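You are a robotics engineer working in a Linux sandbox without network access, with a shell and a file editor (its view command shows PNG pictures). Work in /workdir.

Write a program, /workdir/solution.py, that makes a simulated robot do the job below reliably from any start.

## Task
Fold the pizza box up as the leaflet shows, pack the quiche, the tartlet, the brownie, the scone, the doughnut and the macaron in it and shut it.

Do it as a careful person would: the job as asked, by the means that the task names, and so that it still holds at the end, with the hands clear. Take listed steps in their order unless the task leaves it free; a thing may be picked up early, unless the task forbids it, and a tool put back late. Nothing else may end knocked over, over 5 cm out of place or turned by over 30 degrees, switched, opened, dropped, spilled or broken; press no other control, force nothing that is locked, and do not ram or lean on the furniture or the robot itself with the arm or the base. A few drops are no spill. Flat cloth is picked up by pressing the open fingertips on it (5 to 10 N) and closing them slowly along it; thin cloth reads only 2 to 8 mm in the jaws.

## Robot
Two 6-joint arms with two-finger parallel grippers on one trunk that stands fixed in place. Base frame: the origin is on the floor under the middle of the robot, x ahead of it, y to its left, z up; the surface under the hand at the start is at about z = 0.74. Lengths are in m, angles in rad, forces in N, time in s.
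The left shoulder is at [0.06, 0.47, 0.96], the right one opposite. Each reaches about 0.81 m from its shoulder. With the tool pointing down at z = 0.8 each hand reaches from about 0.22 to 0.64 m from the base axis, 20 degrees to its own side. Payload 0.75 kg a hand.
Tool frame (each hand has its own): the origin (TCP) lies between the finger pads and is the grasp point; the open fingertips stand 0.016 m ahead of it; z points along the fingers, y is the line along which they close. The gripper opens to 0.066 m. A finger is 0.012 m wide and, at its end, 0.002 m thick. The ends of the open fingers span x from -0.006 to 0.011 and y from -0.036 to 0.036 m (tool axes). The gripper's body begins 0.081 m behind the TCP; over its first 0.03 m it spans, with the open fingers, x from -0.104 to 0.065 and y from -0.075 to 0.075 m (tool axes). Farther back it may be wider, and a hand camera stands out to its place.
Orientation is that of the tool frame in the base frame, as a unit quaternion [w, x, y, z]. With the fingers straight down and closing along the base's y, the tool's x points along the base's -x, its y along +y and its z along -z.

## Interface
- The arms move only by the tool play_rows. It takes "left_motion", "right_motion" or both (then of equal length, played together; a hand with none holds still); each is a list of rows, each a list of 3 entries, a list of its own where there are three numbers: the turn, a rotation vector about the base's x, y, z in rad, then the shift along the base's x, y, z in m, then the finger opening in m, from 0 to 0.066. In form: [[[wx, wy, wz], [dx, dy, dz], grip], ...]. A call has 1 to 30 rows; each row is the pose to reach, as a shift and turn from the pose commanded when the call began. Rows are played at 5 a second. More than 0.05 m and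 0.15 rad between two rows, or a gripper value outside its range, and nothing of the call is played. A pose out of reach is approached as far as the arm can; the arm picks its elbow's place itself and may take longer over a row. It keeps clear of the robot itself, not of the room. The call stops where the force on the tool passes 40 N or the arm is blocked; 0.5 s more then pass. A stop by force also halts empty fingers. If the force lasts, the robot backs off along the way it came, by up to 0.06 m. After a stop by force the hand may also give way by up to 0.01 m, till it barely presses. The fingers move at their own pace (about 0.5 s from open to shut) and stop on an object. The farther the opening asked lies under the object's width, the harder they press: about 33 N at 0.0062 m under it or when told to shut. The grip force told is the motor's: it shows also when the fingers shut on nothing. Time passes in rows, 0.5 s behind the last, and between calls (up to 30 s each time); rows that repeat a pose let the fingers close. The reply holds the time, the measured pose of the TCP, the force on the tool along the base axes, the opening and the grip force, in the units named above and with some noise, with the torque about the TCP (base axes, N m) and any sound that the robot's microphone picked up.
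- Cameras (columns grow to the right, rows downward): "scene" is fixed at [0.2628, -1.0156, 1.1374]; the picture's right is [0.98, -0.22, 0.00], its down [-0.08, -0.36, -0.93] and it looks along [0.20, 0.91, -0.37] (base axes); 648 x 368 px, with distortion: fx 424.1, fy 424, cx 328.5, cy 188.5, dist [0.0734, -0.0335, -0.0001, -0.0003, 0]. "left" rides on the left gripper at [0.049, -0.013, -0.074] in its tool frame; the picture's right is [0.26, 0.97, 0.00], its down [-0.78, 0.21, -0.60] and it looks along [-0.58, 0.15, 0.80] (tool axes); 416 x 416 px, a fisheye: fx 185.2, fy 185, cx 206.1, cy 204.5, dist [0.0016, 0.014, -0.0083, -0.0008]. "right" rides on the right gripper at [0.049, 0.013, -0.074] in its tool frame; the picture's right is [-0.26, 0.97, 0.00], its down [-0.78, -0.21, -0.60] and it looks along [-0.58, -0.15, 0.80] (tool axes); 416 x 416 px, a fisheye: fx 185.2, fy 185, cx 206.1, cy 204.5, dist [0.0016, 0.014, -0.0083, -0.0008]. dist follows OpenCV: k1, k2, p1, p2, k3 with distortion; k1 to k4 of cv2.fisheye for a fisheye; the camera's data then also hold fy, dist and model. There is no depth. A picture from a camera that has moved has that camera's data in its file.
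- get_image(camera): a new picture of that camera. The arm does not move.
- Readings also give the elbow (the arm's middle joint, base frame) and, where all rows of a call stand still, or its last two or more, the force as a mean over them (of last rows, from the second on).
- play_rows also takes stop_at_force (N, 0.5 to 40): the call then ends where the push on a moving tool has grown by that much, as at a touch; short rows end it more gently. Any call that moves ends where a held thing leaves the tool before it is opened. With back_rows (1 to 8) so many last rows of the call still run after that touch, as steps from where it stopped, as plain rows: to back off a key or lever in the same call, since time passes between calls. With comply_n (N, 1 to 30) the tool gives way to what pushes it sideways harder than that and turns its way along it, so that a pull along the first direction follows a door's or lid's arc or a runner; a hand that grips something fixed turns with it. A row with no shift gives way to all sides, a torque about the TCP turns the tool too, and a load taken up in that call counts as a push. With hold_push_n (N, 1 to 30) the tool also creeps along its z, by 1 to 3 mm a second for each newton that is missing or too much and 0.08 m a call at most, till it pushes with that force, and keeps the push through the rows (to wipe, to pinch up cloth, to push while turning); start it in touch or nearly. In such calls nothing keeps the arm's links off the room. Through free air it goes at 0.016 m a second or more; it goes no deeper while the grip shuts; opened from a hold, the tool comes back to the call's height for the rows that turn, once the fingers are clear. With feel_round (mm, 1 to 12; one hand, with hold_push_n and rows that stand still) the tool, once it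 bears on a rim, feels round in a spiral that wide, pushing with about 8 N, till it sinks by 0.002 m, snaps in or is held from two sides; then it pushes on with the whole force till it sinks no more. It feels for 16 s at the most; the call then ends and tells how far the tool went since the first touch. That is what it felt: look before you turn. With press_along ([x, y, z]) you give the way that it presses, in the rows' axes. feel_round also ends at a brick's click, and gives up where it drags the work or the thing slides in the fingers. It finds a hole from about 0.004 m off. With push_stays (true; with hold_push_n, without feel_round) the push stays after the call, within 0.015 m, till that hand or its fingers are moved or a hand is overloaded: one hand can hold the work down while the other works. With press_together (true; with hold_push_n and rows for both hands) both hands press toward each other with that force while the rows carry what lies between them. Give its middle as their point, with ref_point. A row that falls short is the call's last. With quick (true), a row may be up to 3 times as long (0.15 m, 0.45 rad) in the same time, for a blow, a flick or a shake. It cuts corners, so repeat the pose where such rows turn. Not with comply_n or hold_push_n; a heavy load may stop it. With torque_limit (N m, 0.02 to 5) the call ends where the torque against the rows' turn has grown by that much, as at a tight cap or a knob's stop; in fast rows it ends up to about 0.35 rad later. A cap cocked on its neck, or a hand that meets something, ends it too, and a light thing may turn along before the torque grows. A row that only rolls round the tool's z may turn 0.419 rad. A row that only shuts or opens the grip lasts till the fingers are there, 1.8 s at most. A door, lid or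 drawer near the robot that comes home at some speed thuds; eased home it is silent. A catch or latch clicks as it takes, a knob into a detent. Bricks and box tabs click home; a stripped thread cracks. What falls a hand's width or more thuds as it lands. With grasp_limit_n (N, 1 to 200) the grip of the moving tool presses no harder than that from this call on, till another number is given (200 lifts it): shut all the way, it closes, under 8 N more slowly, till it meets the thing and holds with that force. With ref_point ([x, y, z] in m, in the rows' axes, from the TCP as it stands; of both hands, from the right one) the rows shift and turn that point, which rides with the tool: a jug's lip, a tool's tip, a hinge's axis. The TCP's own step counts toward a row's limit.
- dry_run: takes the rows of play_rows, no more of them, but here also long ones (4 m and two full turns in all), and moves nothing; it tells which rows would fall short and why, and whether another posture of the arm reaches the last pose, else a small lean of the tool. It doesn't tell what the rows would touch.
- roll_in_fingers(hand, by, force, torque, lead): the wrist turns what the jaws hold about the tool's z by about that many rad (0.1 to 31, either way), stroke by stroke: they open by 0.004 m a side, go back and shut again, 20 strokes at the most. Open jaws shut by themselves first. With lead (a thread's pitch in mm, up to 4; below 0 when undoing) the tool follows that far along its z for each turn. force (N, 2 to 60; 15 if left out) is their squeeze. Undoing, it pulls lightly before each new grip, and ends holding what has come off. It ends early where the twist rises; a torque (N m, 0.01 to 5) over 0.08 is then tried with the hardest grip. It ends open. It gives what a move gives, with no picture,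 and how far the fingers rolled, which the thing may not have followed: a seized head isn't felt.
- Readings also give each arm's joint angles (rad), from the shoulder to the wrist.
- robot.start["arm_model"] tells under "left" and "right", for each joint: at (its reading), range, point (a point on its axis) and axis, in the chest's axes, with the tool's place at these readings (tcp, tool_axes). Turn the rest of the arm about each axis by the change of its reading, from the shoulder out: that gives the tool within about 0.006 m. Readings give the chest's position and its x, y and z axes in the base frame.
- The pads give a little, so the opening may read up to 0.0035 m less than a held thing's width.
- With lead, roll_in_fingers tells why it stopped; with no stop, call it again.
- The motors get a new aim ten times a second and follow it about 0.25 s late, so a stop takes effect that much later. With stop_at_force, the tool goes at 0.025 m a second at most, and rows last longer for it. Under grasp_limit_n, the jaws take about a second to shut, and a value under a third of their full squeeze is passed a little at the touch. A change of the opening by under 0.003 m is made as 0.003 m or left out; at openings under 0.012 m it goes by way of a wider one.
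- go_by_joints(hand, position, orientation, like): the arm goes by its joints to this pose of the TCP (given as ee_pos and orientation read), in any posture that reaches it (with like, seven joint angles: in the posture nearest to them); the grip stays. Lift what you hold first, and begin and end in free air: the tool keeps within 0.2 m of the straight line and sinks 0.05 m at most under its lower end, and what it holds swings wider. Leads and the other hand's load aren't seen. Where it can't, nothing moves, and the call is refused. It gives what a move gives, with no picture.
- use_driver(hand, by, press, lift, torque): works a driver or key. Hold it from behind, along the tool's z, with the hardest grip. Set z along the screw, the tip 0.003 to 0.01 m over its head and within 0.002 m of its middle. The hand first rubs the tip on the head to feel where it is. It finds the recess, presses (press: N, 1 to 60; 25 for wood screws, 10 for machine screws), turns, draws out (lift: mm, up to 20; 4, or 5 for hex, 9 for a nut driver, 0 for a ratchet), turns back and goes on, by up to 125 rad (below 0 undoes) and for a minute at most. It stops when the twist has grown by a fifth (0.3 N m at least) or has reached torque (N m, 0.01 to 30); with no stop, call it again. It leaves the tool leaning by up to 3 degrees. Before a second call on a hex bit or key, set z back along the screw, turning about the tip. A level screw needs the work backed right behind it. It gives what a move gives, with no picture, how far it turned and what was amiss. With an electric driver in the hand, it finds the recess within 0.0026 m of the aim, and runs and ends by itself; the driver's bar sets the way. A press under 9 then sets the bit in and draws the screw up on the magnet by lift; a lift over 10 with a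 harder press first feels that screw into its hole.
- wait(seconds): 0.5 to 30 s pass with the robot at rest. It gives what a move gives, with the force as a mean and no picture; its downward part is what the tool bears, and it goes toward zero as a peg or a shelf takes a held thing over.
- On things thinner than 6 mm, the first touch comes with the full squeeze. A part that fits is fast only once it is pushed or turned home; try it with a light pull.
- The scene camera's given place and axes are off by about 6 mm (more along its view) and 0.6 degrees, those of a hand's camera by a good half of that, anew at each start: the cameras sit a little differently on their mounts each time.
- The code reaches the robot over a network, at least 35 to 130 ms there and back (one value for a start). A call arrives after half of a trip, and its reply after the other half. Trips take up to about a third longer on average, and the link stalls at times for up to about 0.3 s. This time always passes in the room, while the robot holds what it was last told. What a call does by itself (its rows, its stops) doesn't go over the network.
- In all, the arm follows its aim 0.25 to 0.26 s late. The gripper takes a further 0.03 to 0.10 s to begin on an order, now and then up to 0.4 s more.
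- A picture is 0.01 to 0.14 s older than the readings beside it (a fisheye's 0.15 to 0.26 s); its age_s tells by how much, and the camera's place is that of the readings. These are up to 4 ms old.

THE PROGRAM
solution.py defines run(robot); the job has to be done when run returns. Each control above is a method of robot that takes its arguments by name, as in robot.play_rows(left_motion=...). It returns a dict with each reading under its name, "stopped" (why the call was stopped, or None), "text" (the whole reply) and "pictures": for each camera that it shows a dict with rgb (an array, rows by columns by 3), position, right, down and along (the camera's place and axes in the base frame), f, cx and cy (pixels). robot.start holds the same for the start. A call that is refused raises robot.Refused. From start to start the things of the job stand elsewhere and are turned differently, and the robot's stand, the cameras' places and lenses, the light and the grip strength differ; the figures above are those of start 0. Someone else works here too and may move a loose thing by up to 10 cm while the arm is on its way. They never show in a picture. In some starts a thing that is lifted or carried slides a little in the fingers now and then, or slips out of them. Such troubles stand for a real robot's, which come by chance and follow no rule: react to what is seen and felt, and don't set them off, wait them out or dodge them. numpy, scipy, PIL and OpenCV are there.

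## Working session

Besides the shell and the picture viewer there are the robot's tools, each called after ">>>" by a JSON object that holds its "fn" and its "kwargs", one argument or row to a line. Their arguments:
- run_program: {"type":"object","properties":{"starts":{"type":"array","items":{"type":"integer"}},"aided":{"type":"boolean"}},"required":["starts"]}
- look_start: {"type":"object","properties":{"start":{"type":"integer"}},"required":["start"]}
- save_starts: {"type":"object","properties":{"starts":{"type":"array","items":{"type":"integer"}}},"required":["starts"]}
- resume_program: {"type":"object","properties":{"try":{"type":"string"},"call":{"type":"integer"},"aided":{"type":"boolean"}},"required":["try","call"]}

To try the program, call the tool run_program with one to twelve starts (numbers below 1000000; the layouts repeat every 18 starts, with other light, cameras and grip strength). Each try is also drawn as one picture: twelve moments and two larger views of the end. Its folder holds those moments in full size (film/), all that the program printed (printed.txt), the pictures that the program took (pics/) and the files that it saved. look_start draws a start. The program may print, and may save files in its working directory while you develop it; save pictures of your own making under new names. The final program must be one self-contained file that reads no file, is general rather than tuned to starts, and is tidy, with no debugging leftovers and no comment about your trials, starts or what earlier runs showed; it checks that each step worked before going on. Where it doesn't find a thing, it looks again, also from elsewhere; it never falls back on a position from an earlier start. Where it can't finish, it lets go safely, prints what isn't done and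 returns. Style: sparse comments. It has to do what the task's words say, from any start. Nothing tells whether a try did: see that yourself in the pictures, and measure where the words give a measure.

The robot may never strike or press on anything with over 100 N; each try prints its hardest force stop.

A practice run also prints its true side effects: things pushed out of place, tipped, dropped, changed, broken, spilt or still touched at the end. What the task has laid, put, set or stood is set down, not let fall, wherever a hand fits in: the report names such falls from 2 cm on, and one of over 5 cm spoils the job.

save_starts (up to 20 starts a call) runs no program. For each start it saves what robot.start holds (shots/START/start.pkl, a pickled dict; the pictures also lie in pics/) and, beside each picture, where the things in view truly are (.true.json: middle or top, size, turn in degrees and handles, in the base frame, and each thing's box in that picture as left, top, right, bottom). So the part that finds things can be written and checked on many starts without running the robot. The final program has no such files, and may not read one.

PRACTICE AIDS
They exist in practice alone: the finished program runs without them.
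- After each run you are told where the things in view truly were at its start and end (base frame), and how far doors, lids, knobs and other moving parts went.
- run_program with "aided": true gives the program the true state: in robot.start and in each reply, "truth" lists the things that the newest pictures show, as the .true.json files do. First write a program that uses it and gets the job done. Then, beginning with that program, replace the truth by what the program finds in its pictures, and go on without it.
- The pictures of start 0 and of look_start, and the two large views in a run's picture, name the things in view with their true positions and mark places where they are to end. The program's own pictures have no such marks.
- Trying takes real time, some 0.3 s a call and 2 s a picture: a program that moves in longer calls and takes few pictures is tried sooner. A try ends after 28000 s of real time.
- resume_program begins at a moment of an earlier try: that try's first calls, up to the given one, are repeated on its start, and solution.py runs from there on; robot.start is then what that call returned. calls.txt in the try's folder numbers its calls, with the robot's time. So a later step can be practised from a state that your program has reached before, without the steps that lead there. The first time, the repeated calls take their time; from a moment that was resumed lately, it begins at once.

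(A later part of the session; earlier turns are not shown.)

```bash
cd /workdir && cat src/arm.py src/work.py
```

```text
STIFFNESS = vec(108, 312, 212, 67, 138, 31)
FRICTION = vec(4.5, 11.7, 6.5, 2.8, 3, 4) * 1e-3
SCATTER = vec(1.3, 1.3, 2.2, 3, 3.5, 3.5) * 1e-3
SLACK = vec(1.2, 1.2, 2, 3, 3, 3) * 1e-3
DECK = (0.175, 0.84)
OTHER = dict(zip(HANDS, HANDS[::-1]))


class Trouble(Exception):
    """A step went wrong and may be tried again."""


def sag(hand, q):
    T, on, axes = chain(hand, q)
    return (np.cross(T[:3, 3] - 0.1 * T[:3, 2] - on, EZ) * axes).sum(1) * vec(0, .044, .04, .09, .06, 0)


def held(R, point, local=TIP):
    """The tool pose with these axes that has the tool's point `local` at `point`."""
    return frame(R, point - R @ local)


def raised(T, height):
    return frame(T[:3, :3], T[:3, 3] + height * EZ)


def line(A, B, step=0.03, turn=0.1):
    n = int(max(np.linalg.norm(B[:3, 3] - A[:3, 3]) / step, np.linalg.norm(logr(B[:3, :3] @ A[:3, :3].T)) / turn)) + 1
    return [blend(A, B, k / n) for k in range(1, n + 1)]


def through(poses, step=0.03, turn=0.1):
    return [T for A, B in zip(poses, poses[1:]) for T in line(A, B, step, turn)]


def backed(T, distance):
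    return T @ frame(p=(0, 0, -distance))


def wrench(T, force, at=TIP):
    return np.r_[force, np.cross(T[:3, :3] @ at, force)]


def strain(hand, poses):
    """How awkward the worst stretch of this path is; over 1 it can't be played."""
    worst, q = 0, None
    for T in poses[:1] + through(poses, 0.06, 0.25):
        last, q = q, ik(hand, T, q)
        worst = max(worst, (stretch(hand, T) - 0.53) / 0.06, (0.4 - np.minimum(q - Q_LOW, Q_HIGH - q).min()) / 0.3,
                    (0.45 - q[4]) / 0.4, 0 if last is None else (np.abs(q - last).max() - 0.3) / 0.5)
    return worst


FINGER = np.array([(.003, .003, .008, .006), (.002, .006, -.007, .010), (0, .009, -.025, .015), (0, .012, -.048, .022)])
PALM = np.array([(.05, 0, -.08, .025), (-.045, 0, -.125, .025), (-.083, 0, -.115, .03), (0, 0, -.13, .036), (0, 0, -.17, .04),
                 (0, 0, -.21, .04), (.005, .02, -.095, .026), (.005, -.02, -.095, .026)])


def balls(hand, T, width):
    """Spheres that stand for the hand and forearm, from the fingertips back."""
    fingers = [(x, s * (width / 2 + y), z, r) for x, y, z, r in FINGER for s in (-1, 1)]
    tool = np.vstack([fingers, [(.005, s * max(.04, width / 2 + .021), -.092, .022) for s in (-1, 1)], PALM])
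    on = chain(hand, ik(hand, T))[1]
    return np.vstack([np.c_[apply(T, tool[:, :3]), tool[:, 3]], np.c_[np.linspace(on[3], on[2], 6)[1:], np.full(5, .04)]])


def gap(a, b):
    return (np.linalg.norm(a[:, None, :3] - b[:, :3], axis=2) - a[:, None, 3] - b[:, 3]).min()


def slab_gap(spheres, T, shape):
    """The least distance from spheres to a flat convex outline in the frame T."""
    p = apply(inv(T), spheres[:, :3])
    return (np.hypot(beyond(p, shape).clip(0), p[:, 2]) - spheres[:, 3]).min()


def whole_arm(hand, T, width):
    on = chain(hand, ik(hand, T))[1]
    return np.vstack([balls(hand, T, width), np.c_[np.linspace(on[2], on[0] - 0.1 * EZ, 9), np.full(9, .05)]])


class Arm:
    """Turns true tool poses into commands, allowing for sag, friction, play and the force to be put on."""

    def __init__(self, hand, world, reply):
        self.hand, self.world = hand, world
        self.way, self.grip, self.extra = np.zeros(6), OPEN, np.zeros(6)
        self.lag = np.c_[np.zeros(6), FRICTION]
        self.doubt = np.array([np.diag([0.004**2, (0.25 * f)**2]) for f in FRICTION])
        self.take(reply)
        self.resync(fk(hand, self.q + sag(hand, self.q)))

    def take(self, reply):
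        self.read = tool_frame(reply, self.hand)
        self.q = joints(reply, self.hand)
        if stretch(self.hand, self.read) < 0.59 and abs(self.q[4]) > 0.3:
            self.q = ik(self.hand, self.read, self.q)
        self.width = reply[self.hand + '_grip_width']
        self.squeeze = reply[self.hand + '_finger_force']
        self.force = np.array(reply.get(self.hand + '_mean force', reply[self.hand + '_wrist_force']))

    def resync(self, command):
        self.command, self.goal, self.wanted, self.load = command, self.pose, self.q.copy(), np.zeros(6)
        self.doubt[:, 0, 0] += 0.006**2

    @property
    def pose(self):
        return self.world.tool(self.hand, self.q, self.way, self.read)

    def plan(self, poses, loads):
        """For each pose: the command, and what the joints should then read."""
        rows, way = [], self.way
        wanted = self.wanted if self.load.any() or self.extra.any() else self.q
        active = np.full(6, self.extra.any())
        for T, load in zip(poses, loads):
            q = ik(self.hand, T, wanted)
            step = q - self.world.error(self.hand, q, way) - wanted
            moves = (step * way > 0) & (active | (np.abs(step) > SLACK / 2)) | (np.abs(step) > SLACK * np.where(active, 0.5, 1.5))
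            way, active = np.where(moves, np.sign(step), way), active | moves
            wanted = np.where(moves, q - self.world.error(self.hand, q, way), wanted)
            push = jacobian(self.hand, q).T @ load / STIFFNESS
            aimed = wanted + sag(self.hand, wanted) + self.lag[:, 0] + self.lag[:, 1] * np.where(active, way, np.clip(2 * push / FRICTION, -0.7, 0.7)) + push + self.extra
            rows.append((fk(self.hand, aimed), way, wanted, T, load))
        return rows

    def learn(self, before):
        """After a move through free air: how far each joint rests behind its command."""
        behind = ik(self.hand, self.command, self.q) - self.q - sag(self.hand, self.q)
        self.doubt[:, 0, 0] += min(0.005 * np.linalg.norm(self.q - before), 0.004)**2
        for j in np.flatnonzero(np.abs(self.q - before) > 0.004):
            h = vec(1, self.way[j])
            spread = h @ self.doubt[j] @ h + SCATTER[j]**2
            gain = self.doubt[j] @ h / spread
            self.lag[j] += gain * np.clip(behind[j] - h @ self.lag[j], -3 * spread**0.5, 3 * spread**0.5)
            self.doubt[j] -= np.outer(gain, h @ self.doubt[j])


class Body:
    def __init__(self, robot):
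        self.robot, self.world = robot, World()
        self.arm = {h: Arm(h, self.world, robot.start) for h in HANDS}
        self.sounds, self.fixtures = [], []

    def take(self, reply):
        for arm in self.arm.values():
            arm.take(reply)
        self.sounds += [str(v) for k, v in reply.items() if 'sound' in k or 'hear' in k]

    def play(self, hand, poses, grips=None, loads=None, free=False, firm=0.0, carrying=False, **options):
        """Move a hand through true poses, with an opening and a push for each or for all."""
        arm, n = self.arm[hand], len(poses)
        grips = np.broadcast_to(arm.grip if grips is None else grips, n).clip(0, OPEN)
        arm.extra = np.clip(arm.extra + firm * (arm.wanted - arm.q), -0.08, 0.08) if firm else np.zeros(6)
        todo = list(zip(arm.plan(poses, np.broadcast_to(0.0 if loads is None else loads, (n, 6))), grips))
        while todo:
            rows, A, before = [], arm.command, arm.q
            for row, grip in todo:
                rows += [((C, *row[1:]), grip) for C in line(rows[-1][0][0] if rows else A, row[0], 0.048, 0.145)]
            part, todo = rows[:30], rows[30:]
            motion = [[logr(C[:3, :3] @ A[:3, :3].T).tolist(), (C[:3, 3] - A[:3, 3]).tolist(), float(g)] for (C, *_), g in part]
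            reply = self.robot.play_rows(**{hand + '_motion': motion}, **options)
            self.take(reply)
            (arm.command, arm.way, arm.wanted, arm.goal, arm.load), arm.grip = part[-1]
            short = [v for k, v in reply.items() if 'out of reach' in k]
            gave = re.search(r'row (\d+).*left the tool', reply['stopped'] or '')
            if gave and not carrying:
                arm.command, todo = arm.read, rows[min(int(gave[1]), len(part)) - 1:]
            elif reply['stopped'] or short:
                arm.resync(arm.read)
                raise Trouble(reply['stopped'] or short[0])
        if free:
            arm.learn(before)

    def move(self, hand, T, grip=None, step=0.03, exact=None, **options):
        """A straight move through free air; with `exact`, the fingertips end within about that of their place."""
        arm = self.arm[hand]
        poses = line(arm.goal, T, step)
        if exact and len(poses) > 1:
            poses.insert(-1, blend(poses[-2], T, 0.75))
        self.play(hand, poses, grip, free=True, **options)
        for _ in range(2 if exact else 0):
            if self.miss(hand) > exact:
                self.play(hand, [T], free=True)

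    def miss(self, hand):
        arm = self.arm[hand]
        tips = [TIP + s * arm.width / 2 * EY for s in (-1, 1)]
        return np.linalg.norm(apply(arm.pose, tips) - apply(arm.goal, tips), axis=1).max()

    def room(self, hand, poses, width=OPEN, skip=(), tips=0, frames=None):
        """The least gap to anything, leaving out the panels `skip` and the first `tips` spheres of each finger."""
        spheres = np.vstack([balls(hand, T, w)[2 * tips:] for T, w in zip(poses, np.broadcast_to(width, len(poses)))])
        other, frames = self.arm[OTHER[hand]], frames or self.world.frames()
        x, z, r = spheres[:, 0], spheres[:, 2], spheres[:, 3]
        gaps = [slab_gap(spheres, frames[n], PANELS[n][3]) for n in NAMES if n not in skip]
        gaps += [(z - r).min() - TABLE, (np.hypot((x - DECK[0]).clip(0), (z - DECK[1]).clip(0)) - r).min()]
        gaps += [gap(spheres, balls(other.hand, other.pose, other.width)) - 0.01]
        return min(gaps + [slab_gap(spheres, T, shape) for T, shape in self.fixtures])

    def cost(self, hand, poses, width=OPEN, margin=0.012, tips=3, **options):
        awkward = strain(hand, poses)
        if awkward > 3:
            return 10 + awkward
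        return awkward + 3 * max(0, awkward - 0.9) + max(0, margin - self.room(hand, poses, width, tips=tips, **options)) * 100

    def travel(self, hand, T, grip=None, **options):
        """To T by the safest of a few ways: out of the present place, across by the joints, and in."""
        arm = self.arm[hand]
        width = max(arm.width, grip or 0)

        def ways(X):
            return [[X]] + [[X, raised(X, h)] for h in (0.03, 0.07, 0.12, 0.2)] + \
                   [[X, backed(X, d), raised(backed(X, d), h)] for d in (0.04, 0.09) for h in (0, 0.06, 0.14)]

        def rated(X, w):
            least = min(0.015, self.room(hand, [X], w, tips=1) - 0.002)
            return [(max(0, strain(hand, P) - max(0.9, strain(hand, [X]))) * 10 + len(through(P)) * 0.01 +
                     max(0, least - self.room(hand, [X] + through(P, 0.015), w, tips=1)) * 300, P) for P in ways(X)]

        def across(A, B):
            return [fk(hand, q) for q in np.linspace(ik(hand, A, arm.q), ik(hand, B), 14)]

        pairs = sorted(((a + b, out, back) for a, out in rated(arm.goal, arm.width) for b, back in rated(T, width)), key=lambda k: k[0])
        best = (np.inf,)
        for base, out, back in pairs:
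            if base < best[0]:
                total = base + max(0, 0.03 - self.room(hand, across(out[-1], back[-1]), width)) * 60
                best = min(best, (total, out, back), key=lambda k: k[0])
        _, out, back = best
        if best[0] > 1.2: print('travel cost', hand, round(best[0], 2), len(out), len(back))  #dev
        if len(out) > 1:
            self.play(hand, through(out), free=True)
        try:
            self.jump(hand, back[-1])
        except self.robot.Refused:
            print('refused')  #dev
            self.play(hand, across(out[-1], back[-1]), free=True)
        if len(back) > 2:
            self.move(hand, back[1], grip)
        self.move(hand, T, grip, **options)

    def jump(self, hand, T):
        """Go by the joints, which also makes the commanded pose known again."""
        arm = self.arm[hand]
        q = ik(hand, T) - self.world.error(hand, ik(hand, T), 0)
        q = q + sag(hand, q)
        C, before = fk(hand, q), arm.q
        x, y, z, w = Rot.from_matrix(C[:3, :3]).as_quat()
        self.take(self.robot.go_by_joints(hand=hand, position=C[:3, 3].tolist(), orientation=[w, x, y, z],
                                          like=np.insert(q, 2, 0).tolist()))
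        arm.way = np.where(np.abs(arm.q - before) > 0.01, np.sign(arm.q - before), arm.way)
        arm.command, arm.goal, arm.wanted, arm.load, arm.extra = C, arm.pose, arm.q, np.zeros(6), np.zeros(6)
        arm.learn(before)

    def picture(self, camera):
        return self.view(self.robot.get_image(camera=camera)['pictures'][camera], camera)

    def view(self, cam, camera):
        spheres = np.vstack([whole_arm(h, a.pose, a.width) for h, a in self.arm.items() if h != camera])
        if camera == 'scene':
            return View(cam, camera).mask(camera_frame(cam), spheres)
        arm, mount = self.arm[camera], self.world.mount(camera)
        return View(cam, camera, arm.q, arm.way, arm.read).mask(arm.pose @ mount, spheres, mount, arm.width)


PARKED = {h: frame(aim(-EZ, -EX), (0.28, -s * 0.33, 0.98)) for h, s in SIGN.items()}
PITCHES = np.arange(-0.6, 0.61, 0.15)
CORNER = 0.0049 * EX


class Failed(Exception):
    """A step can't be done."""


def leaning(hand, point, tilt, spin=0.0):
    """Tool axes that lean away from the shoulder, with the jaws level and the camera underneath."""
    out = rz(spin) @ unit((point - SHOULDER[hand]) * [1, 1, 0])
    return aim(out * np.sin(tilt) - EZ * np.cos(tilt), -out)


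def standing(R, point):
    """The tool pose that has the low edge of its fingertips at `point`."""
    return held(R, point, TIP - CORNER * np.clip(8 * R[2, 0], -1, 1))


class Worker(Body):
    """Looking, choosing postures, holding and shifting the box, and trying again."""

    def __init__(self, robot):
        super().__init__(robot)
        self.unsure, self.board, self.food = {}, None, {}

    def calibrate(self, view):
        if view.hand != 'scene':
            self.world.arrive(view.hand, view.q)
            arm = self.arm[view.hand]
            if arm.width > 0.03 and arm.squeeze < 2:
                self.world.see_fingers(view, arm.width)
        return view

    def study(self, view, spans=(0, 0.05, 0.13)):
        """Fit the box to a picture, also allowing that it has been moved; false if it isn't seen."""
        world = self.world
        self.calibrate(view)
        world.loosen()
        x, P = world.x, world.P
        best = 0.35, x, P, None
        tried = []  #dev
        for span in spans:
            world.x, world.P = x.copy(), P.copy()
            if span > 0.1:
                world.loosen(0.05, 0.2)
            score, settled = world.fit(view, self.unsure, span)
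            tried.append((score, world.expected))  #dev
            best = max(best, (score - 1.5 * span, world.x, world.P, settled), key=lambda k: k[0])
            if best[0] > 0.6:
                break
        _, world.x, world.P, settled = best
        doubts = world.doubtful(view) - {*self.unsure, *WALL} if settled is not None and view.hand != 'scene' else ()
        if doubts:
            before, score = (world.x, world.P), world.agreement(view)
            world.x, world.P = world.x.copy(), world.P.copy()
            was = world.angles  #dev
            world.loosen(0.01, 0.02)
            if world.fit(view, {n: (world.angles[n], 0.3) for n in doubts})[0] < score + 0.05:
                world.x, world.P = before
            print('  doubts', {n: (round(np.degrees(was[n])), round(np.degrees(world.angles[n]))) for n in doubts})  #dev
        looked(self, view, tried, settled)  #dev
        self.unsure = {n: guess for n, guess in self.unsure.items() if n not in (settled or ())}
        return settled is not None

    def look(self, hand):
        """Check that the box is where the move was planned for."""
        before = self.world.get('box')
        if not self.study(self.picture(hand)):
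            raise Trouble('the box is not seen')
        if np.abs((self.world.get('box') - before) * (1, 1, 0.12)).max() > 0.025:
            raise Trouble('the box has moved')

    def glance(self, hand, **guesses):
        """See what a move has done to the box."""
        self.world.loosen(0.01, 0.04)
        if not self.study(self.picture(hand)):
            self.survey()

    def expect(self, name, angle, spread=0.3):
        self.unsure[name] = angle, spread
        self.world.set_angle(name, angle, 0.01)

    def vantages(self, hands, point, distance=0.15):
        """Poses to look at a point from, the easiest first."""
        poses = [(h, held(leaning(h, point, tilt, spin), point, distance * EZ), abs(tilt - 0.5) + 0.3 * abs(spin))
                 for h, tilt, spin in product(hands, (0.2, 0.55, 0.9), (0, -0.8, 0.8))]
        rated = [(self.cost(h, [T], margin=0.04, tips=0) + bias, h, T) for h, T, bias in poses]
        return [(h, T) for cost, h, T in sorted(rated, key=lambda k: k[0]) if cost < 3]

    def survey(self):
        """Look at the box from one side after another, till it and the creases last worked on are known."""
        frames, seen = self.world.frames(), False
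        name = next(iter(self.unsure), 'base')
        point = apply(frames[name], vec(*np.mean(PANELS[name][3], 0), 0))
        for hand in HANDS:
            self.clear(hand)
        for k, (hand, T) in enumerate(self.vantages(HANDS, point)[:4]):
            self.park(OTHER[hand])
            self.travel(hand, T, OPEN)
            seen |= self.study(self.picture(hand))
            if seen and (k or not self.unsure):
                break
        if not seen:
            for hand in HANDS:
                self.park(hand)
            self.discover([self.picture(c) for c in ('scene', 'right', 'left')])
        self.unsure = {}

    def discover(self, views):
        """Find the box anywhere before the robot, and the board."""
        world = self.world
        world.forget(world.at['box'], (0.42, -0.18, 0), 0.1)
        world.forget(world.at['box'], world.locate(views, 0.24), (0.02, 0.02, 0.05))
        if sum(self.study(view, (0, 0.08)) for view in views) < 2:
            raise Trouble('the box is not found')
        self.board = find_board(world, views)
        self.obstruct()

    def obstruct(self, *leave):
        """List what the hands have to keep off, besides the box."""
        ring = np.array([(np.cos(a), np.sin(a)) for a in np.arange(8) * np.pi / 4])
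        beyond_box = frame(ry(np.pi / 2), (0.6, -0.3, TABLE + 0.1)), np.array([(.1, -.25), (.1, .25), (-.1, .25), (-.1, -.25)])
        self.fixtures = [beyond_box, (self.board if self.food else raised(self.board, 0.026), BOARD)]
        self.fixtures += [(frame(p=p + k * PASTRIES[n][1] * EZ), ring * 0.027)
                          for n, (p, _) in self.food.items() if n not in leave for k in (0.3, 1)]

    def angle(self, *names):
        """The sum of these creases' angles, as seen."""
        if set(names) & set(self.unsure):
            self.survey()
        return sum(self.world.angles[n] for n in names)

    def attempt(self, what, done, action, tries=8):
        for _ in range(tries):
            try:
                if done():
                    return
                tell(self, f'== {what}')  #dev
                action()
            except Trouble as trouble:
                print(f'{what}: {trouble}')
                self.recover()
        if not done():
            raise Failed(what)

    def recover(self):
        for _ in range(2):
            try:
                return self.survey()
            except Trouble as trouble:
                print(f'looking again: {trouble}')

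    def clear(self, hand):
        """Let go and draw back, if the hand is down at the work."""
        arm = self.arm[hand]
        T = arm.pose
        if T[2, 3] < TABLE + 0.07 or self.room(hand, [T], arm.width) < 0.005:
            with suppress(Trouble):
                self.play(hand, [raised(T, 0.002)] * 3, min(OPEN, arm.width + 0.015 * (arm.grip > 0 or arm.width > 0.001)))
            with suppress(Trouble):
                self.play(hand, through([T, backed(T, 0.06), frame(p=(0, -0.02 * SIGN[hand], 0.03)) @ backed(T, 0.06)]))

    def park(self, hand):
        if np.linalg.norm(self.arm[hand].pose[:3, 3] - PARKED[hand][:3, 3]) > 0.04:
            self.travel(hand, PARKED[hand])

    def choose(self, options, path, bias, margin=0.004, **room):
        """The option (a hand, and more) whose path is easiest and clearest."""
        rated = []
        for option in sorted(options, key=lambda k: bias(*k)):
            if rated and bias(*option) > min(rated)[0]:
                break
            poses = path(*option)
            rated.append((self.cost(option[0], poses, margin=margin, **room) + bias(*option), len(rated), option, poses))
        cost, _, option, poses = min(rated)
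        print('  chose', *[np.round(k, 2) if not isinstance(k, str) else k for k in option], f'cost {cost:.2f} strain {strain(option[0], poses):.2f}')  #dev
        if strain(option[0], poses) > 1.8:
            raise Trouble('out of reach')
        return option

    def bear_down(self, hand, T, force):
        self.play(hand, [T] * 4, loads=[wrench(T, -f * EZ) for f in np.linspace(2, force, 4)])
        arm = self.arm[hand]
        higher = apply(arm.pose, TIP)[2] - apply(T, TIP)[2]
        if abs(higher) > 0.003: print(f'  touch {higher * 1e3:.0f}')  #dev
        if higher < -0.002:
            self.play(hand, [raised(T, max(higher, -0.008))] * 2, loads=wrench(T, -force * EZ))

    def lift_off(self, hand, height=0.08):
        T = self.arm[hand].goal
        self.play(hand, [raised(T, 0.002)] + line(T, raised(T, height)), free=True)

    def pin(self, hand, spots, busy):
        """Hold the box down with a fingertip, away from the poses `busy` of the other hand."""
        others = np.vstack([balls(OTHER[hand], T, OPEN) for T in busy])

        def path(hand, spot, tilt):
            point = apply(self.world.box, (*spot, 0.001))
            T = standing(leaning(hand, point, tilt), point)
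            return [raised(T, 0.06), raised(T, 0.006), T]

        def bias(*k):
            return abs(k[2] - 0.3) + 30 * max(0, 0.04 - gap(balls(hand, path(*k)[2], 0), others))

        self.park(OTHER[hand])
        how = self.choose(product([hand], spots, np.arange(0, 0.81, 0.1)), path, bias, width=0)
        self.travel(hand, path(*how)[0], 0.0)
        self.look(hand)
        self.move(hand, path(*how)[1], exact=0.002)
        self.bear_down(hand, path(*how)[2], 15)
        tell(self, 'pinned', hand)  #dev

    def board_edge(self, x, lane):
        """The board's least y within `lane` of x."""
        corners = apply(self.board, np.c_[BOARD, np.zeros(4)])
        rim = np.vstack([np.linspace(a, b, 20) for a, b in zip(corners, np.roll(corners, 1, 0))])
        return rim[np.abs(rim[:, 0] - x) < lane, 1].min(initial=1.0)

    def put(self, near, far, y, room):
        """See that the box is between two x, at y but `room` short of the board, and square if it has a wall to turn it by."""
        for _ in range(3):
            x0, y0, yaw = self.world.get('box')
            walls = [n for n in ('side-', 'side+') if self.angle(n) > 1.15]
            x, turn = np.clip(x0, near + 0.005, far - 0.005), 0 if walls else yaw
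            y1 = min(y, self.board_edge(x, 0.16 + 0.1 * abs(turn)) - room - 0.04 * abs(turn))
            if near - 0.007 < x0 < far + 0.007 and -0.025 < y0 - y1 < 0.02 and abs(yaw - turn) < 0.1:
                return
            stops = [(x0, min(y0, y1), yaw), (x, min(y0, y1), turn), (x, y1, turn)]
            boxes = [frame(rz(a), (x, y, TABLE + CARD / 2)) for x, y, a in stops]
            self.park('left')
            self.pull(walls, boxes) if walls else self.drag(boxes)
            self.world.forget(self.world.at['box'], stops[-1], (0.02, 0.02, 0.1))
            tell(self, f'put at {np.round(stops[-1], 3)}', 'right')  #dev
            self.glance('right')

    def drag(self, boxes):
        """Slide the flat blank through these poses under a fingertip."""
        self.pin('right', [(np.clip(0.36 - boxes[0][0, 3], -0.02, 0.04), 0)], [PARKED['left']])
        hold = inv(self.world.box) @ self.arm['right'].goal
        poses = through([box @ hold for box in [self.world.box] + boxes], 0.012)
        self.play('right', poses, loads=[wrench(T, -12 * EZ) for T in poses])
        self.lift_off('right')

    def pull(self, walls, boxes):
        """Slide the box through these poses by one of its side walls."""
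        def path(hand, wall, c, pitch):
            first, hold = [held(rx(pitch) @ aim(-EZ, c * EY), vec(u if wall == 'side+' else -u, 0, 0.028))
                           for u in (0.0965 + 0.04 * np.cos(self.world.angles[wall]), 0.0965)]
            return [raised(self.world.box @ first, 0.05)] + [box @ hold for box in [self.world.box] + boxes]

        how = self.choose(product(['right'], walls, (-1, 1), PITCHES), path, lambda *k: abs(k[3]), margin=-1)
        self.travel('right', path(*how)[0], 0.04)
        self.look('right')
        poses = path(*how)[1:]
        self.play('right', [raised(path(*how)[0], -0.02), poses[0]], free=True)
        self.play('right', poses[:1] * 3, 0.0, grasp_limit_n=20)
        self.play('right', through(poses, 0.01, 0.04), free=True)
        self.play('right', poses[-1:] * 3 + line(poses[-1], raised(poses[-1], 0.07)), 0.04)
```

```bash
cd /workdir && cat src/fold.py src/job.py src/main.py src/dev.py src/devlog.py
```

```text
FLAT = 0.1
LENGTH = {'side': 0.0496, 'wing': 0.0418, 'flap': 0.0416, 'top': 0.0543}
SPOTS = {'side': (0, -0.03, 0.03, -0.06, 0.06), 'wing': (-0.01, -0.04, 0.02), 'flap': (0, -0.03, 0.03), 'top': (0, -0.015, 0.015)}


def along(a):
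    return vec(np.cos(a), np.sin(a))


def outward(a):
    return vec(np.sin(a), -np.cos(a))


def finger(F, c, pitch, x, z, roll, w):
    """The tool across the crease F, with the low corner of its inner fingertip at (x, z); c tells which way round it is."""
    R = ry(-roll) @ rx(pitch) @ aim(-EZ, c * EY)
    return F @ held(R, vec(x, 0, z), TIP - np.clip(c * pitch * 10, -1, 1) * CORNER - c * w / 2 * EY)


class Fold:
    """One fingertip holds the card down inside a crease while the other bends the panel beyond it."""

    def __init__(self, job, name, hand, c, pitch, s):
        self.job, self.name, self.hand, self.c, self.pitch, self.s = job, name, hand, c, pitch, s
        self.arm, self.length, self.floor = job.arm[hand], LENGTH[name.strip('+-')], 0.0
        self.creases = ['top', 'inner'] if name == 'top' else [name]
        self.update()

    def update(self):
        world = self.job.world
        self.F, self.start = world.crease(self.name, self.s), sum(world.angles[n] for n in self.creases)

    def at(self, a, z, roll, w):
        return finger(self.F, self.c, self.pitch, -a, z + self.floor, roll, w)

    def tip(self, w):
        return TIP - self.c * w / 2 * EY

    def bear(self, a, states, force, grips=None, **options):
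        """Play (roll, opening) states with the inner fingertip pressing; then take its height as the card's."""
        arm, poses = self.arm, [self.at(a, CARD / 2, *k) for k in states]
        widths = [w for _, w in states]
        loads = [wrench(T, -f * EZ, self.tip(w)) for T, f, w in zip(poses, np.broadcast_to(force, len(poses)), widths)]
        self.job.play(self.hand, poses, widths if grips is None else grips, loads, **options)
        higher = apply(arm.pose, self.tip(arm.width))[2] - apply(poses[-1], self.tip(widths[-1]))[2]
        self.floor, arm.wanted = np.clip(self.floor + higher, -0.005, 0.005), arm.q

    def inside(self):
        """How far the inner fingertip is from the crease."""
        return -apply(inv(self.F) @ self.arm.pose, self.tip(self.arm.width))[0]

    def plan(self, want, a=None):
        """The inner fingertip's distance from the crease, the angle that can be reached, and (roll, opening) by angle."""
        length, start = self.length, self.start
        a = a or min(0.0605 - length * np.cos(start), 0.028 if self.name == 'top' else length + 0.004)
        most = min(0.87, np.arcsin(min(1, 0.026 / a)))

        def edge(t):
            return vec(a, -CARD / 2) + length * along(t) + 0.0015 * outward(t)

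        def state(t):
            roll = min(max(np.interp(t, angles, stuck), 0.65 * (t - start - 0.6)), most)
            w = edge(t) @ along(roll) if t - roll < np.pi / 2 else (0.0015 + a * np.sin(t)) / np.sin(t - roll)
            return roll, min(OPEN, w + 0.004 * (self.name == 'top') * min(1, t / 2))

        # While the edge sticks to the outer pad, the hand has to roll along with it.
        up, angles = edge(start)[1] + 0.0025 * (start < FLAT), np.linspace(start, np.pi, 80)
        edges = vec(a, -CARD / 2) + (length * along(angles.clip(0, 2)) + 0.0015 * outward(angles.clip(0, 2))).T
        stuck = np.maximum.accumulate(np.arctan2(edges[:, 1], edges[:, 0]) - np.arcsin((up / np.linalg.norm(edges, axis=1)).clip(-1, 1)))
        locked = angles[(stuck > most) & (angles - most < 1.05)]
        return a, min(want, *locked, most + np.arccos(max(-1, (0.003 - a * np.cos(most)) / length))), state

    def path(self, want):
        a, end, state = self.plan(want)
        return [self.at(a, 0.06, 0, OPEN)] + [self.at(a, 0, *state(t)) for t in np.linspace(self.start, end, 6)]

    def catch(self, a, w, press):
        """Find the roll at which the outer fingertip skims the table, and shut on the card's edge."""
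        job, arm, roll, wide = self.job, self.arm, -0.045, min(OPEN, w + 0.005)
        for _ in range(3):
            job.move(self.hand, self.at(a, 0.009, roll, wide), wide, exact=0.0015)
            self.bear(a, [(roll, wide)] * 3, [1, 4, 6])
            self.bear(a, [(roll, x) for x in (wide, wide, w + 0.002, w, w)], press, [wide] + [0] * 4, grasp_limit_n=6)
            tell(job, f'catch {roll:.3f} floor {self.floor * 1e3:.1f} (w{w * 1e3:.0f}) a{self.inside() * 1e3:.0f}', self.hand)  #dev
            if arm.squeeze > 3 and arm.width > self.length - 0.003:
                return roll
            roll += 0.015 if self.inside() < a - 0.0025 else -0.015
            self.bear(a, [(roll, x) for x in np.linspace(arm.width + 0.003, wide, 3)], [6, 3, 0])
            job.move(self.hand, self.at(a, 0.03, roll, wide))
            job.look(self.hand)
            self.update()
        raise Trouble('the edge slips from the finger')

    def bend(self, want, hold=0):
        job, hand, arm, press = self.job, self.hand, self.arm, 27
        job.travel(hand, self.at(self.plan(want)[0], 0.035 + 0.03 * np.sin(self.start), 0, OPEN), OPEN)
        job.look(hand)
        self.update()
        a, end, state = self.plan(want)
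        last, w, below, flat = self.start, state(self.start)[1], 0, self.start < FLAT
        if flat:
            below = self.catch(a, w, press) - state(last)[0]
            a, end, state = self.plan(want, np.clip(self.inside(), 0.002, a))
        else:
            job.move(hand, self.at(a, 0.008, 0, OPEN), exact=0.0015)
            self.bear(a, [(0, OPEN)] * 3, [1, 4, 6])
            self.bear(a, [(0, x) for x in (OPEN, w + 0.002, w)], press, [OPEN, w, w - 0.005], grasp_limit_n=6)
        for name in self.creases:
            job.expect(name, max(self.start, 0.55 * (end - 0.26)) / len(self.creases), 0.3 / len(self.creases))
        while last < end - 0.01 and arm.width > state(last)[1] - 0.011:
            angles = np.linspace(last, min(end, last + 0.55), 7)[1:] if last > FLAT else np.linspace(last, 0.36, 15)[1:]
            states, last = [(r + below, x) for r, x in map(state, angles)], angles[-1]
            nip = 0.002 if angles[0] - states[0][0] > 0.95 else 0.014 if flat else 0.008
            self.bear(a, states, press, [x - nip for _, x in states], grasp_limit_n=20 if last > 1.6 else 12 if flat else 9)
            tell(job, f'bend {np.degrees(last):.0f} r{states[-1][0]:.2f} (w{states[-1][1] * 1e3:.0f}) a{self.inside() * 1e3:.0f}', hand)  #dev
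        if hold and last > 2.2:
            self.bear(a, states[-1:] * 4, press, states[-1][1] - 0.008)
            tell(job, 'nipped', hand)  #dev
            job.take(job.robot.wait(seconds=hold))
        a, roll = self.inside(), max(0, state(last)[0])
        rolls = np.linspace(roll, roll * (last < 1.6), 8)
        self.bear(a, list(zip(rolls, np.linspace(min(OPEN, arm.width + 0.004), OPEN, 8))), np.linspace(9, 3, 8))
        clear = self.at(a + 0.006 * rolls[-1], 0.025, rolls[-1], OPEN)
        poses = [self.at(a, z, rolls[-1], OPEN) for z in (0.003, 0.008)] + [clear] + through([clear, self.at(a, 0.065, 0, OPEN), self.at(a + 0.05, 0.09, 0, OPEN)])
        job.play(hand, poses, OPEN, free=True)
        job.glance(hand)


def on_inner(front, top, inner, r):
    """A point on the outer face of the inner wall, seen along the front crease."""
    return 0.05 * along(front) + 0.007 * along(front + top) + r * along(front + top + inner) + 0.0015 * outward(front + top + inner)


def on_lid(back, lid, r):
    return 0.05 * along(back) + r * along(back + lid) + 0.0015 * outward(back + lid)


def jaws(outer, tilt, push=(0, 0), w=OPEN):
    """Both fingertips and their pushes, from the outer one, seen along the front crease."""
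    return np.array([outer, outer + w * vec(-np.cos(tilt), np.sin(tilt)), push, (0, 0)])


def straddle(F, c, pitch, state):
    """The tool's pose, opening and load for such a state."""
    outer, inner, *pushes = state
    w = np.linalg.norm(inner - outer)
    T = finger(F, c, pitch, *inner, -np.arctan2(inner[1] - outer[1], outer[0] - inner[0]), w)
    return T, w, sum(wrench(T, F[:3, :3] @ vec(f[0], 0, f[1]), TIP + side * c * w / 2 * EY) for f, side in zip(pushes, (1, -1)))


def raising(top, inner):
    """The outer fingertip scoops up the inner wall's edge, stands the front wall up and creases its top."""
    lean = 0.42

    def scoop(front):
        curl = np.interp(front, [0, 0.37, 0.8], [0, 0.28, 0.33])
        shape, a = (front, top + curl, inner + curl), front + top + inner + 2 * curl
        edge = on_inner(*shape, 0.0473)
        d = min((edge[1] - 0.002) / np.cos(lean), np.interp(front, [0.1, 0.5], [0.025, 0.019]))
        tip = edge - d * (vec(np.sin(lean), np.cos(lean)) if a < np.pi / 2 - lean else along(a))
        push = outward(a) * np.interp(front, [0, 0.26, 1.2], [0, 1.5, 2.5]) + along(a) * np.interp(front, [0, 0.15, 0.3], [3, 2, 0])
        return jaws(tip, lean, -push)

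    def crease(t):
        i = max(inner + 0.2, 0.6 * t)
        return jaws(on_inner(1.55, t, i, 0.028), np.interp(t, [top, 1.2], [lean, 0.3]), -outward(1.55 + t + i) * (3 + 2 * t))

    states = [jaws(scoop(0)[0] + (0.012, z), lean) for z in (0.05, 0.002)]
    return states + [scoop(f) for f in (0, 0.07, 0.17, 0.3, 0.5, 0.75, 1.0, 1.2)] + [crease(t) for t in np.linspace(top + 0.25, max(1.25, top + 0.5), 6)]


def rolling(front0, top0, inner0):
    """One fingertip backs the front wall while the other rolls the inner wall over and down."""
    r = 0.027

    def state(front, top, inner, bend=1.0, back=0.0):
        a = front + top + inner
        tip = on_inner(front, top, inner, r) + back * outward(a)
        low = np.interp(top + inner, [1.3, 2.2, 3.14], [0.036, 0.03, 0.023])
        d = tip - low * along(front) - 0.0015 * outward(front)
        tilt = np.arctan2(d[1], -d[0])
        push = -outward(a) * bend * 0.12 / r
        backing = -outward(front) * max(0, 0.12 - tip[0] * push[1] + tip[1] * push[0]) / low * (tilt < 0.8)
        return np.array([tip + min(OPEN, np.linalg.norm(d)) * along(-min(tilt, 0.8)), tip, backing, push])

    states = [state(front0, top0, inner0, 0, 0.015)]
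    states.insert(0, states[0] + [(0, 0.05), (0, 0.05), (0, 0), (0, 0)])
    states += [state(front0 + k * (1.47 - front0), top0 + 0.15 * k, inner0 + 0.08 * k, 0.5 * k) for k in np.linspace(0, 1, 5)]
    first = min(top0 + inner0 + 0.23, 1.85)
    for both in np.linspace(first + 0.17, 2.55, max(2, round((2.55 - first) / 0.17))):
        top = np.interp(both, [first, 1.9, 3.14], [min(top0 + 0.15, 1.4), 1.4, 1.55])
        states.append(state(np.interp(both, [2, 2.9], [1.47, 1.55]), top, both - top))
    return states


def ear_pose(world, name, c, pitch, roll, angle, up=0.0, returning=False):
    """The pose and opening with one fingertip behind the side wall and the other on its ear."""
    sx, sy = (1 if name[-1] == '+' else -1), (1 if name[0] == 'f' else -1)
    R = ry(sx * roll) @ rx(pitch) @ aim(-EZ, c * EY)
    side = 1.58 if returning else np.interp(angle, [1.3, 2.0], [world.angles['side' + name[-1]], 1.55])
    u = 0.046 * np.sin(angle) - 0.008 * np.clip(1.8 - angle, 0, 1)
    v = 0.046 * np.cos(angle) + 0.009 - np.interp(angle, [1.6, 2.8], [0, 0.004])
    w = np.clip(u + (0.002 if returning else np.interp(angle, [1.4, 2.0], [0.02, 0.002])), 0.002, OPEN)
    point = vec(sx * (0.0965 + 0.042 * np.cos(side) - u), sy * (0.098 + v), 0.042 * np.sin(side) + u * np.cos(side) + up)
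    return world.box @ held(R, point, TIP - 0.016 * EZ - sx * np.sign(R[0, 1]) * w / 2 * EY), w


EARS = ('back ear-', 'back ear+', 'front ear+', 'front ear-')


class Job(Worker):
    def __init__(self, robot):
        super().__init__(robot)
        self.packed = []

    def fold(self, name, want, hold=0):
        flat = Fold(self, name, 'right', 1, 0, 0).start < FLAT
        self.park('left')
        how = self.choose(product(['right'], (-1, 1), PITCHES, SPOTS[name.strip('+-')]),
                          lambda *k: Fold(self, name, *k).path(want),
                          lambda hand, c, pitch, s: abs(pitch) * (8 if flat else 0.7) + 3 * abs(s),
                          skip=[n for n in NAMES if name in lineage(n)], width=0.04)
        Fold(self, name, *how).bend(want, hold)

    def side(self, name):
        self.put(*((0.385, 0.42) if name == 'side-' else (0.37, 0.41)), -0.21, 0.23)
        self.fold(name, 2.5, 10)

    def ear(self, name):
        self.put(0.385, 0.4, -0.21, 0.23)

        def at(hand, *k):
            return ear_pose(self.world, name, *k)

        def path(*k):
            return [at(*k, -0.3, 0.045)[0]] + [at(*k, angle)[0] for angle in (-0.3, 1.5, 3)]

        for hand in HANDS:
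            self.park(hand)
        how = self.choose(product(['right'], (-1, 1), PITCHES, (0, 0.15, -0.15, 0.3, -0.3)), path,
                          lambda hand, c, pitch, roll: 0.8 * abs(pitch) + 1.5 * abs(roll),
                          skip=[name, 'side' + name[-1]], width=0.04)
        hand = how[0]
        self.pin(OTHER[hand], [(0, 0.04), (0, 0.07)] if name[0] == 'b' else [(0, 0.19), (-0.05, 0.19), (0.05, 0.19)], path(*how))
        self.travel(hand, *at(*how, -0.3, 0.045))
        self.look(hand)
        self.move(hand, *at(*how, -0.3), exact=0.003)
        self.expect(name, 1.57)
        for angles in np.split(np.linspace(-0.2, 3, 24), 3):
            self.play(hand, *zip(*[at(*how, a) for a in angles]), grasp_limit_n=15)
            tell(self, f'ear {np.degrees(angles[-1]):.0f}', hand)  #dev
            if self.miss(hand) > 0.014:
                raise Trouble('the ear is in the way')
        poses, widths = zip(*[at(*how, a, 0, True) for a in np.r_[np.linspace(3, 1.2, 14)[1:], 1.2]],
                            at(*how, 1.2, 0.02, True), at(*how, 1.2, 0.05))
        self.play(hand, poses, (self.arm[hand].grip,) + widths[:-1], free=True)
        self.lift_off(OTHER[hand])
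        self.glance(hand)

    def lift_top(self):
        self.put(0.385, 0.4, -0.21, 0.23)
        self.fold('top', 0.95)

    def work_wall(self, states):
        """Pin the box and bring the left hand to the second of the states that `states` gives."""
        def path(hand, c, pitch, s):
            return [straddle(self.world.crease('front', s), c, pitch, state)[0] for state in states()[::2]]

        self.park('right')
        _, c, pitch, s = how = self.choose(product(['left'], (-1, 1), np.arange(-0.6, 0.61, 0.1), (0, -0.015, 0.015)), path,
                                           lambda hand, c, pitch, s: abs(pitch) + 5 * abs(s), margin=-1)
        self.pin('right', [(0, -0.07)], path(*how))
        self.travel('left', *straddle(self.world.crease('front', s), c, pitch, states()[0])[:2])
        self.look('left')
        at, states = partial(straddle, self.world.crease('front', s), c, pitch), states()
        self.move('left', *at(states[1])[:2], exact=0.002)
        return at, states[1:]

    def follow(self, at, a, b, firm):
        self.play('left', *zip(*[at(a + t * (b - a)) for t in (1 / 3, 2 / 3, 1)]), firm=firm, grasp_limit_n=200)
        tell(self, f'step (w{at(b)[1] * 1e3:.0f})', 'left')  #dev
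        return self.miss('left') < 0.018

    def raise_front(self):
        self.put(0.385, 0.4, -0.17, 0.245)
        at, states = self.work_wall(lambda: raising(self.world.angles['top'], self.world.angles['inner']))
        for name, angle, spread in zip(WALL, (0.9, 0.7, 0.35), (0.3, 0.3, 0.1)):
            self.expect(name, angle, spread)
        if all(self.follow(at, a, b, 0.5 * (k > 4)) for k, (a, b) in enumerate(zip(states, states[1:]))):
            self.take(self.robot.wait(seconds=6))
        away = (-0.028, 0.058), (-0.02, 0.07), (-0.005, 0.078), (0.012, 0.082), (0.03, 0.085), (0.05, 0.09)
        self.play('left', [at(jaws(vec(*p), 0.3))[0] for p in away], free=True)
        self.lift_off('right')

    def roll_in(self):
        self.put(0.375, 0.4, -0.14, 0.22)
        arm = self.arm['left']
        at, states = self.work_wall(lambda: rolling(*[self.world.angles[n] for n in WALL]))
        for name, angle, spread in zip(WALL, (0.9, 1.0, 0.6), (0.2, 0.2, 0.3)):
            self.expect(name, angle, spread)
        for a, b in zip(states, states[1:]):
            if not self.follow(at, a, b, 0.6):
                raise Trouble('the inner wall is stuck')
        turn = [at(jaws(vec(y, z), tilt, w=w)) for tilt, y, z, w in
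                ((0.3, 0.003, 0.022, 0.03), (0.1, 0.003, 0.022, 0.033), (-0.12, 0.005, 0.024, 0.034))]
        self.play('left', *zip(*[k for k in turn for _ in range(3)]))
        tell(self, 'turned', 'left')  #dev
        for z in (0.024, 0.014):
            widths = np.repeat([0.028, 0.022, 0.016, 0.008], 2)
            self.play('left', [at(jaws(vec(0.005, z), -0.12, w=max(w, 0.013)))[0] for w in widths], widths)
            tell(self, 'closed', 'left')  #dev
            for tilt in (-0.06, 0, 0.06, 0.12, 0):
                self.play('left', [at(jaws(vec(0.0015 + 0.03 * max(0, -tilt), z), tilt, w=arm.width))[0]] * 3, 0.0)
                tell(self, f'rock {tilt}', 'left')  #dev
            if arm.width < 0.012:
                break
            self.play('left', [arm.goal] * 3, arm.width + 0.006)
        self.play('left', [arm.goal] * 6, [arm.width + 0.006] * 3 + [OPEN] * 3)
        self.lift_off('left', 0.06)
        self.lift_off('right')

    def hold_wall(self, leans, force):
        """Press both fingertips of the left hand on the top of the front wall."""
        def path(hand, c, lean):
            return [self.world.box @ standing(rx(lean) @ aim(-EZ, c * EY), vec(0, 0.0965, z)) for z in (0.09, 0.06, 0.0515)]

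        how = self.choose(product(['left'], (-1, 1), leans), path, lambda hand, c, lean: abs(lean))
        self.travel('left', path(*how)[0], OPEN)
        self.look('left')
        self.move('left', path(*how)[1], exact=0.0015)
        self.bear_down('left', path(*how)[2], force)
        tell(self, 'on wall', 'left')  #dev

    def press_home(self):
        self.put(0.375, 0.42, -0.14, 0.15)
        self.park('right')
        self.hold_wall(np.arange(-0.6, 0.61, 0.1), 13)
        T = self.arm['left'].goal
        for force in (18, 23, 28):
            if self.clicks() < 2 and self.miss('left') < 0.01:
                self.play('left', [T] * 3, loads=wrench(T, -force * EZ))
                tell(self, f'down {force}', 'left')  #dev
        self.lift_off('left', 0.06)

    def clicks(self):
        return ' '.join(self.sounds).count('click')

    def read_wall(self):
        """See the front wall from behind and from before."""
        views = []
        for hand in HANDS:
            self.clear(hand)
        for hand, v in (('right', -0.02), ('left', 0.13)):
            self.travel(hand, self.vantages([hand], apply(self.world.box, (0, v, 0.03)), 0.13)[0][1], OPEN)
            views.append(self.calibrate(self.picture(hand)))
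        self.world.loosen(0.01, 0.04)
        score = self.world.fit_wall(views)
        print('  wall', *[k for i, k in enumerate(self.world.leads['wall']) if i == 0 or np.abs(np.subtract(k, self.world.leads['wall'][0])[1:]).max() > 15][:2])  #dev
        looked(self, views[1], [(score, self.world.expected)], ())  #dev
        if score < 0.5:
            raise Trouble('the front wall is not made out')
        self.unsure = {}

    def wall_locked(self):
        self.read_wall()
        if self.angle('front') < 1.4 or self.angle('top', 'inner') < 2.8:
            self.sounds = []
        return self.clicks() >= 2

    def front_wall(self):
        front, over = self.angle('front'), self.angle('top', 'inner')
        if front > 1.4 and over > 2.8:
            self.press_home()
        elif front > 0.4 and over > 0.6:
            self.roll_in()
        elif over + 2 * front > 0.17:
            self.raise_front()
        else:
            self.lift_top()

    def wing(self, name):
        self.put(*((0.41, 0.425) if name == 'wing-' else (0.38, 0.42)), -0.13, 0.15)
        self.fold(name, 3.1)

    def flap(self):
        self.put(0.38, 0.425, -0.13, 0.15)
        self.fold('flap', 1.75)

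    def begin(self):
        pictures = self.robot.start['pictures']
        self.discover([self.view(pictures[c], c) for c in ('scene', 'right', 'left')])

    def work(self):
        if self.board is None:
            self.begin()
        for name in ('side-', 'side+'):
            self.attempt(name, lambda: self.angle(name) > 1.3, partial(self.side, name))
        for name in EARS:
            self.attempt(name, lambda: self.angle(name) > 1.42, partial(self.ear, name))
        self.attempt('front wall', self.wall_locked, self.front_wall, 12)
        for name in ('wing-', 'wing+'):
            self.attempt(name, lambda: self.angle(name) > 1.48, partial(self.wing, name))
        self.attempt('flap', lambda: self.angle('flap') > 0.75, self.flap)


def job(robot):
    B = begin(robot, Job)
    B.work()


TRUE = {'side+': 'left side', 'side-': 'right side', 'front ear+': 'left front ear', 'front ear-': 'right front ear',
        'back ear+': 'left back ear', 'back ear-': 'right back ear', 'wing+': 'left lid wing', 'wing-': 'right lid wing',
        'front': 'front wall', 'top': 'wall top', 'inner': 'inner wall', 'back': 'back wall', 'lid': 'lid', 'flap': 'lid flap'}
SHORT = {k: k.replace('front ear', 'fe').replace('back ear', 'be').replace('side', 's').replace('wing', 'w') for k in TRUE}
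SEEN, LOG = {}, []
import builtins as _bi


def print(*a):
    LOG.append(re.sub(r'np.float\d+\(([^)]*)\)', r'\1', ' '.join(map(str, a))))


def truth(reply):
    return {t['name']: t for t in reply.get('truth', [])}


def tell(B, label, hand=None, least=1.5):
    reply = B.robot.log[-1][2]
    t = truth(reply)
    s = f'{B.robot.count} {label}:'
    for k, n in TRUE.items():
        a = t.get('pizza box ' + n)
        if a and abs(a['now'] - SEEN.get(k, 0)) > least:
            s += f" {SHORT[k]}={a['now']:.0f}"
            SEEN[k] = a['now']
    if 'pizza box' in t:
        b = t['pizza box']
        p = vec(*np.multiply(b['centre'], 1e3), wrap(np.radians(b['yaw'] - 180)) * 57.3, b['tilt'])
        if np.abs(p - SEEN.get('box', 0)).max() > 2.5:
            s += " box(%.0f,%.0f,%.0f,%.0f,t%.0f)" % tuple(p)
            SEEN['box'] = p
    for h in ([hand] if isinstance(hand, str) else hand or []):
        a = B.arm[h]
        p = (apply(a.pose, TIP) - apply(a.goal, TIP)) @ B.world.box[:3, :3] * 1e3
        s += f" {h[0]}({p[0]:.0f},{p[1]:.0f},{p[2]:.0f}) w{a.width*1e3:.0f} g{a.squeeze:.0f} F({a.force[0]:.0f},{a.force[1]:.0f},{a.force[2]:.0f})"
    s += ''.join(f' <{k}: {v}>' for k, v in reply.items() if 'hear' in k)
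    print(s)


def looked(B, view, tried, settled):
    t, W = truth(B.robot.log[-1][2]), B.world
    s = f'look {view.hand[0]} ' + ' '.join(f'{a:.2f}/{n}' for a, n in tried) + (' LOST' if settled is None else '')
    if 'pizza box' in t:
        b = t['pizza box']
        s += ' e(%.0f,%.0f,%.0f)' % tuple((W.get('box') - [*b['centre'][:2], wrap(np.radians(b['yaw'] - 180))]) * [1e3, 1e3, 57.3])
    else:
        s += ' at(%.0f,%.0f,%.0f)' % tuple(W.get('box') * [1e3, 1e3, 57.3])
    for k, n in TRUE.items():
        a, est = t.get('pizza box ' + n), np.degrees(W.angles[k])
        if k in B.unsure or a and abs(a['now'] - est) > 5:
            s += f' [{SHORT[k]}~{est:.0f}' + (f' lead {W.leads.get(k, -1):.0f}' if k in B.unsure else '') + (' !' if a and abs(a['now'] - est) > 5 else '') + ']'
    tell(B, s)


def begin(robot, cls):
    B = thaw(cls, robot, RESUME) if RESUME else cls(robot)
    robot.B = B
    return B


def run(robot):
    import traceback, time
    np.set_printoptions(precision=4, suppress=True, linewidth=170)
    robot = Logged(robot)
    t0 = time.process_time()
    try:
        job(robot)
    except Exception:
        print(traceback.format_exc())
    finally:
        robot.save()
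        open('log.txt', 'w').write('\n'.join(LOG) + '\n')
        _bi.print(f'{robot.count} calls, cpu {time.process_time() - t0:.0f}', *[k for k in LOG if not k[0].isdigit() and not k.startswith('  chose')][-4:], sep='\n')


import pickle as _pk, base64 as _b64, copy as _cp


class Logged:
    def __init__(self, robot):
        self.r, self.log, self.states, self.first = robot, [], {}, 0
        self.start, self.Refused = robot.start, robot.Refused
        self.log.append(('start', {}, robot.start, None))
        self.note, self.B = None, None

    def __getattr__(self, name):
        def call(**kw):
            if self.B is not None:
                self.states[self.count] = freeze(self.B)
            r = getattr(self.r, name)(**kw)
            self.log.append((name, kw, r, self.note))
            self.note = None
            return r
        return call

    @property
    def count(self):
        return self.first + len(self.log) - 1

    def save(self):
        if self.B is not None:
            self.states[self.count] = freeze(self.B)
        _pk.dump(self.log, open('log.pkl', 'wb'))
        _pk.dump((self.first, self.states), open('states.pkl', 'wb'))


def freeze(B):
    d = {k: v for k, v in vars(B).items() if k not in ('robot', 'world', 'arm')}
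    return _pk.dumps(dict(body=d, world={k: v for k, v in vars(B.world).items() if k != 'debug'},
                          arm={h: {k: v for k, v in vars(a).items() if k != 'world'} for h, a in B.arm.items()}))


def thaw(cls, robot, text):
    first, raw = _pk.loads(_b64.b64decode(text))
    s = _pk.loads(raw)
    B = cls.__new__(cls)
    vars(B).update(s['body'])
    B.robot, B.world, B.arm = robot, World(), {}
    vars(B.world).update(s['world'])
    for h in HANDS:
        a = B.arm[h] = Arm.__new__(Arm)
        vars(a).update(s['arm'][h])
        a.world = B.world
        vars(a).setdefault('extra', np.zeros(6))
    robot.first = first
    vars(B).setdefault('fixtures', [])
    return B
```

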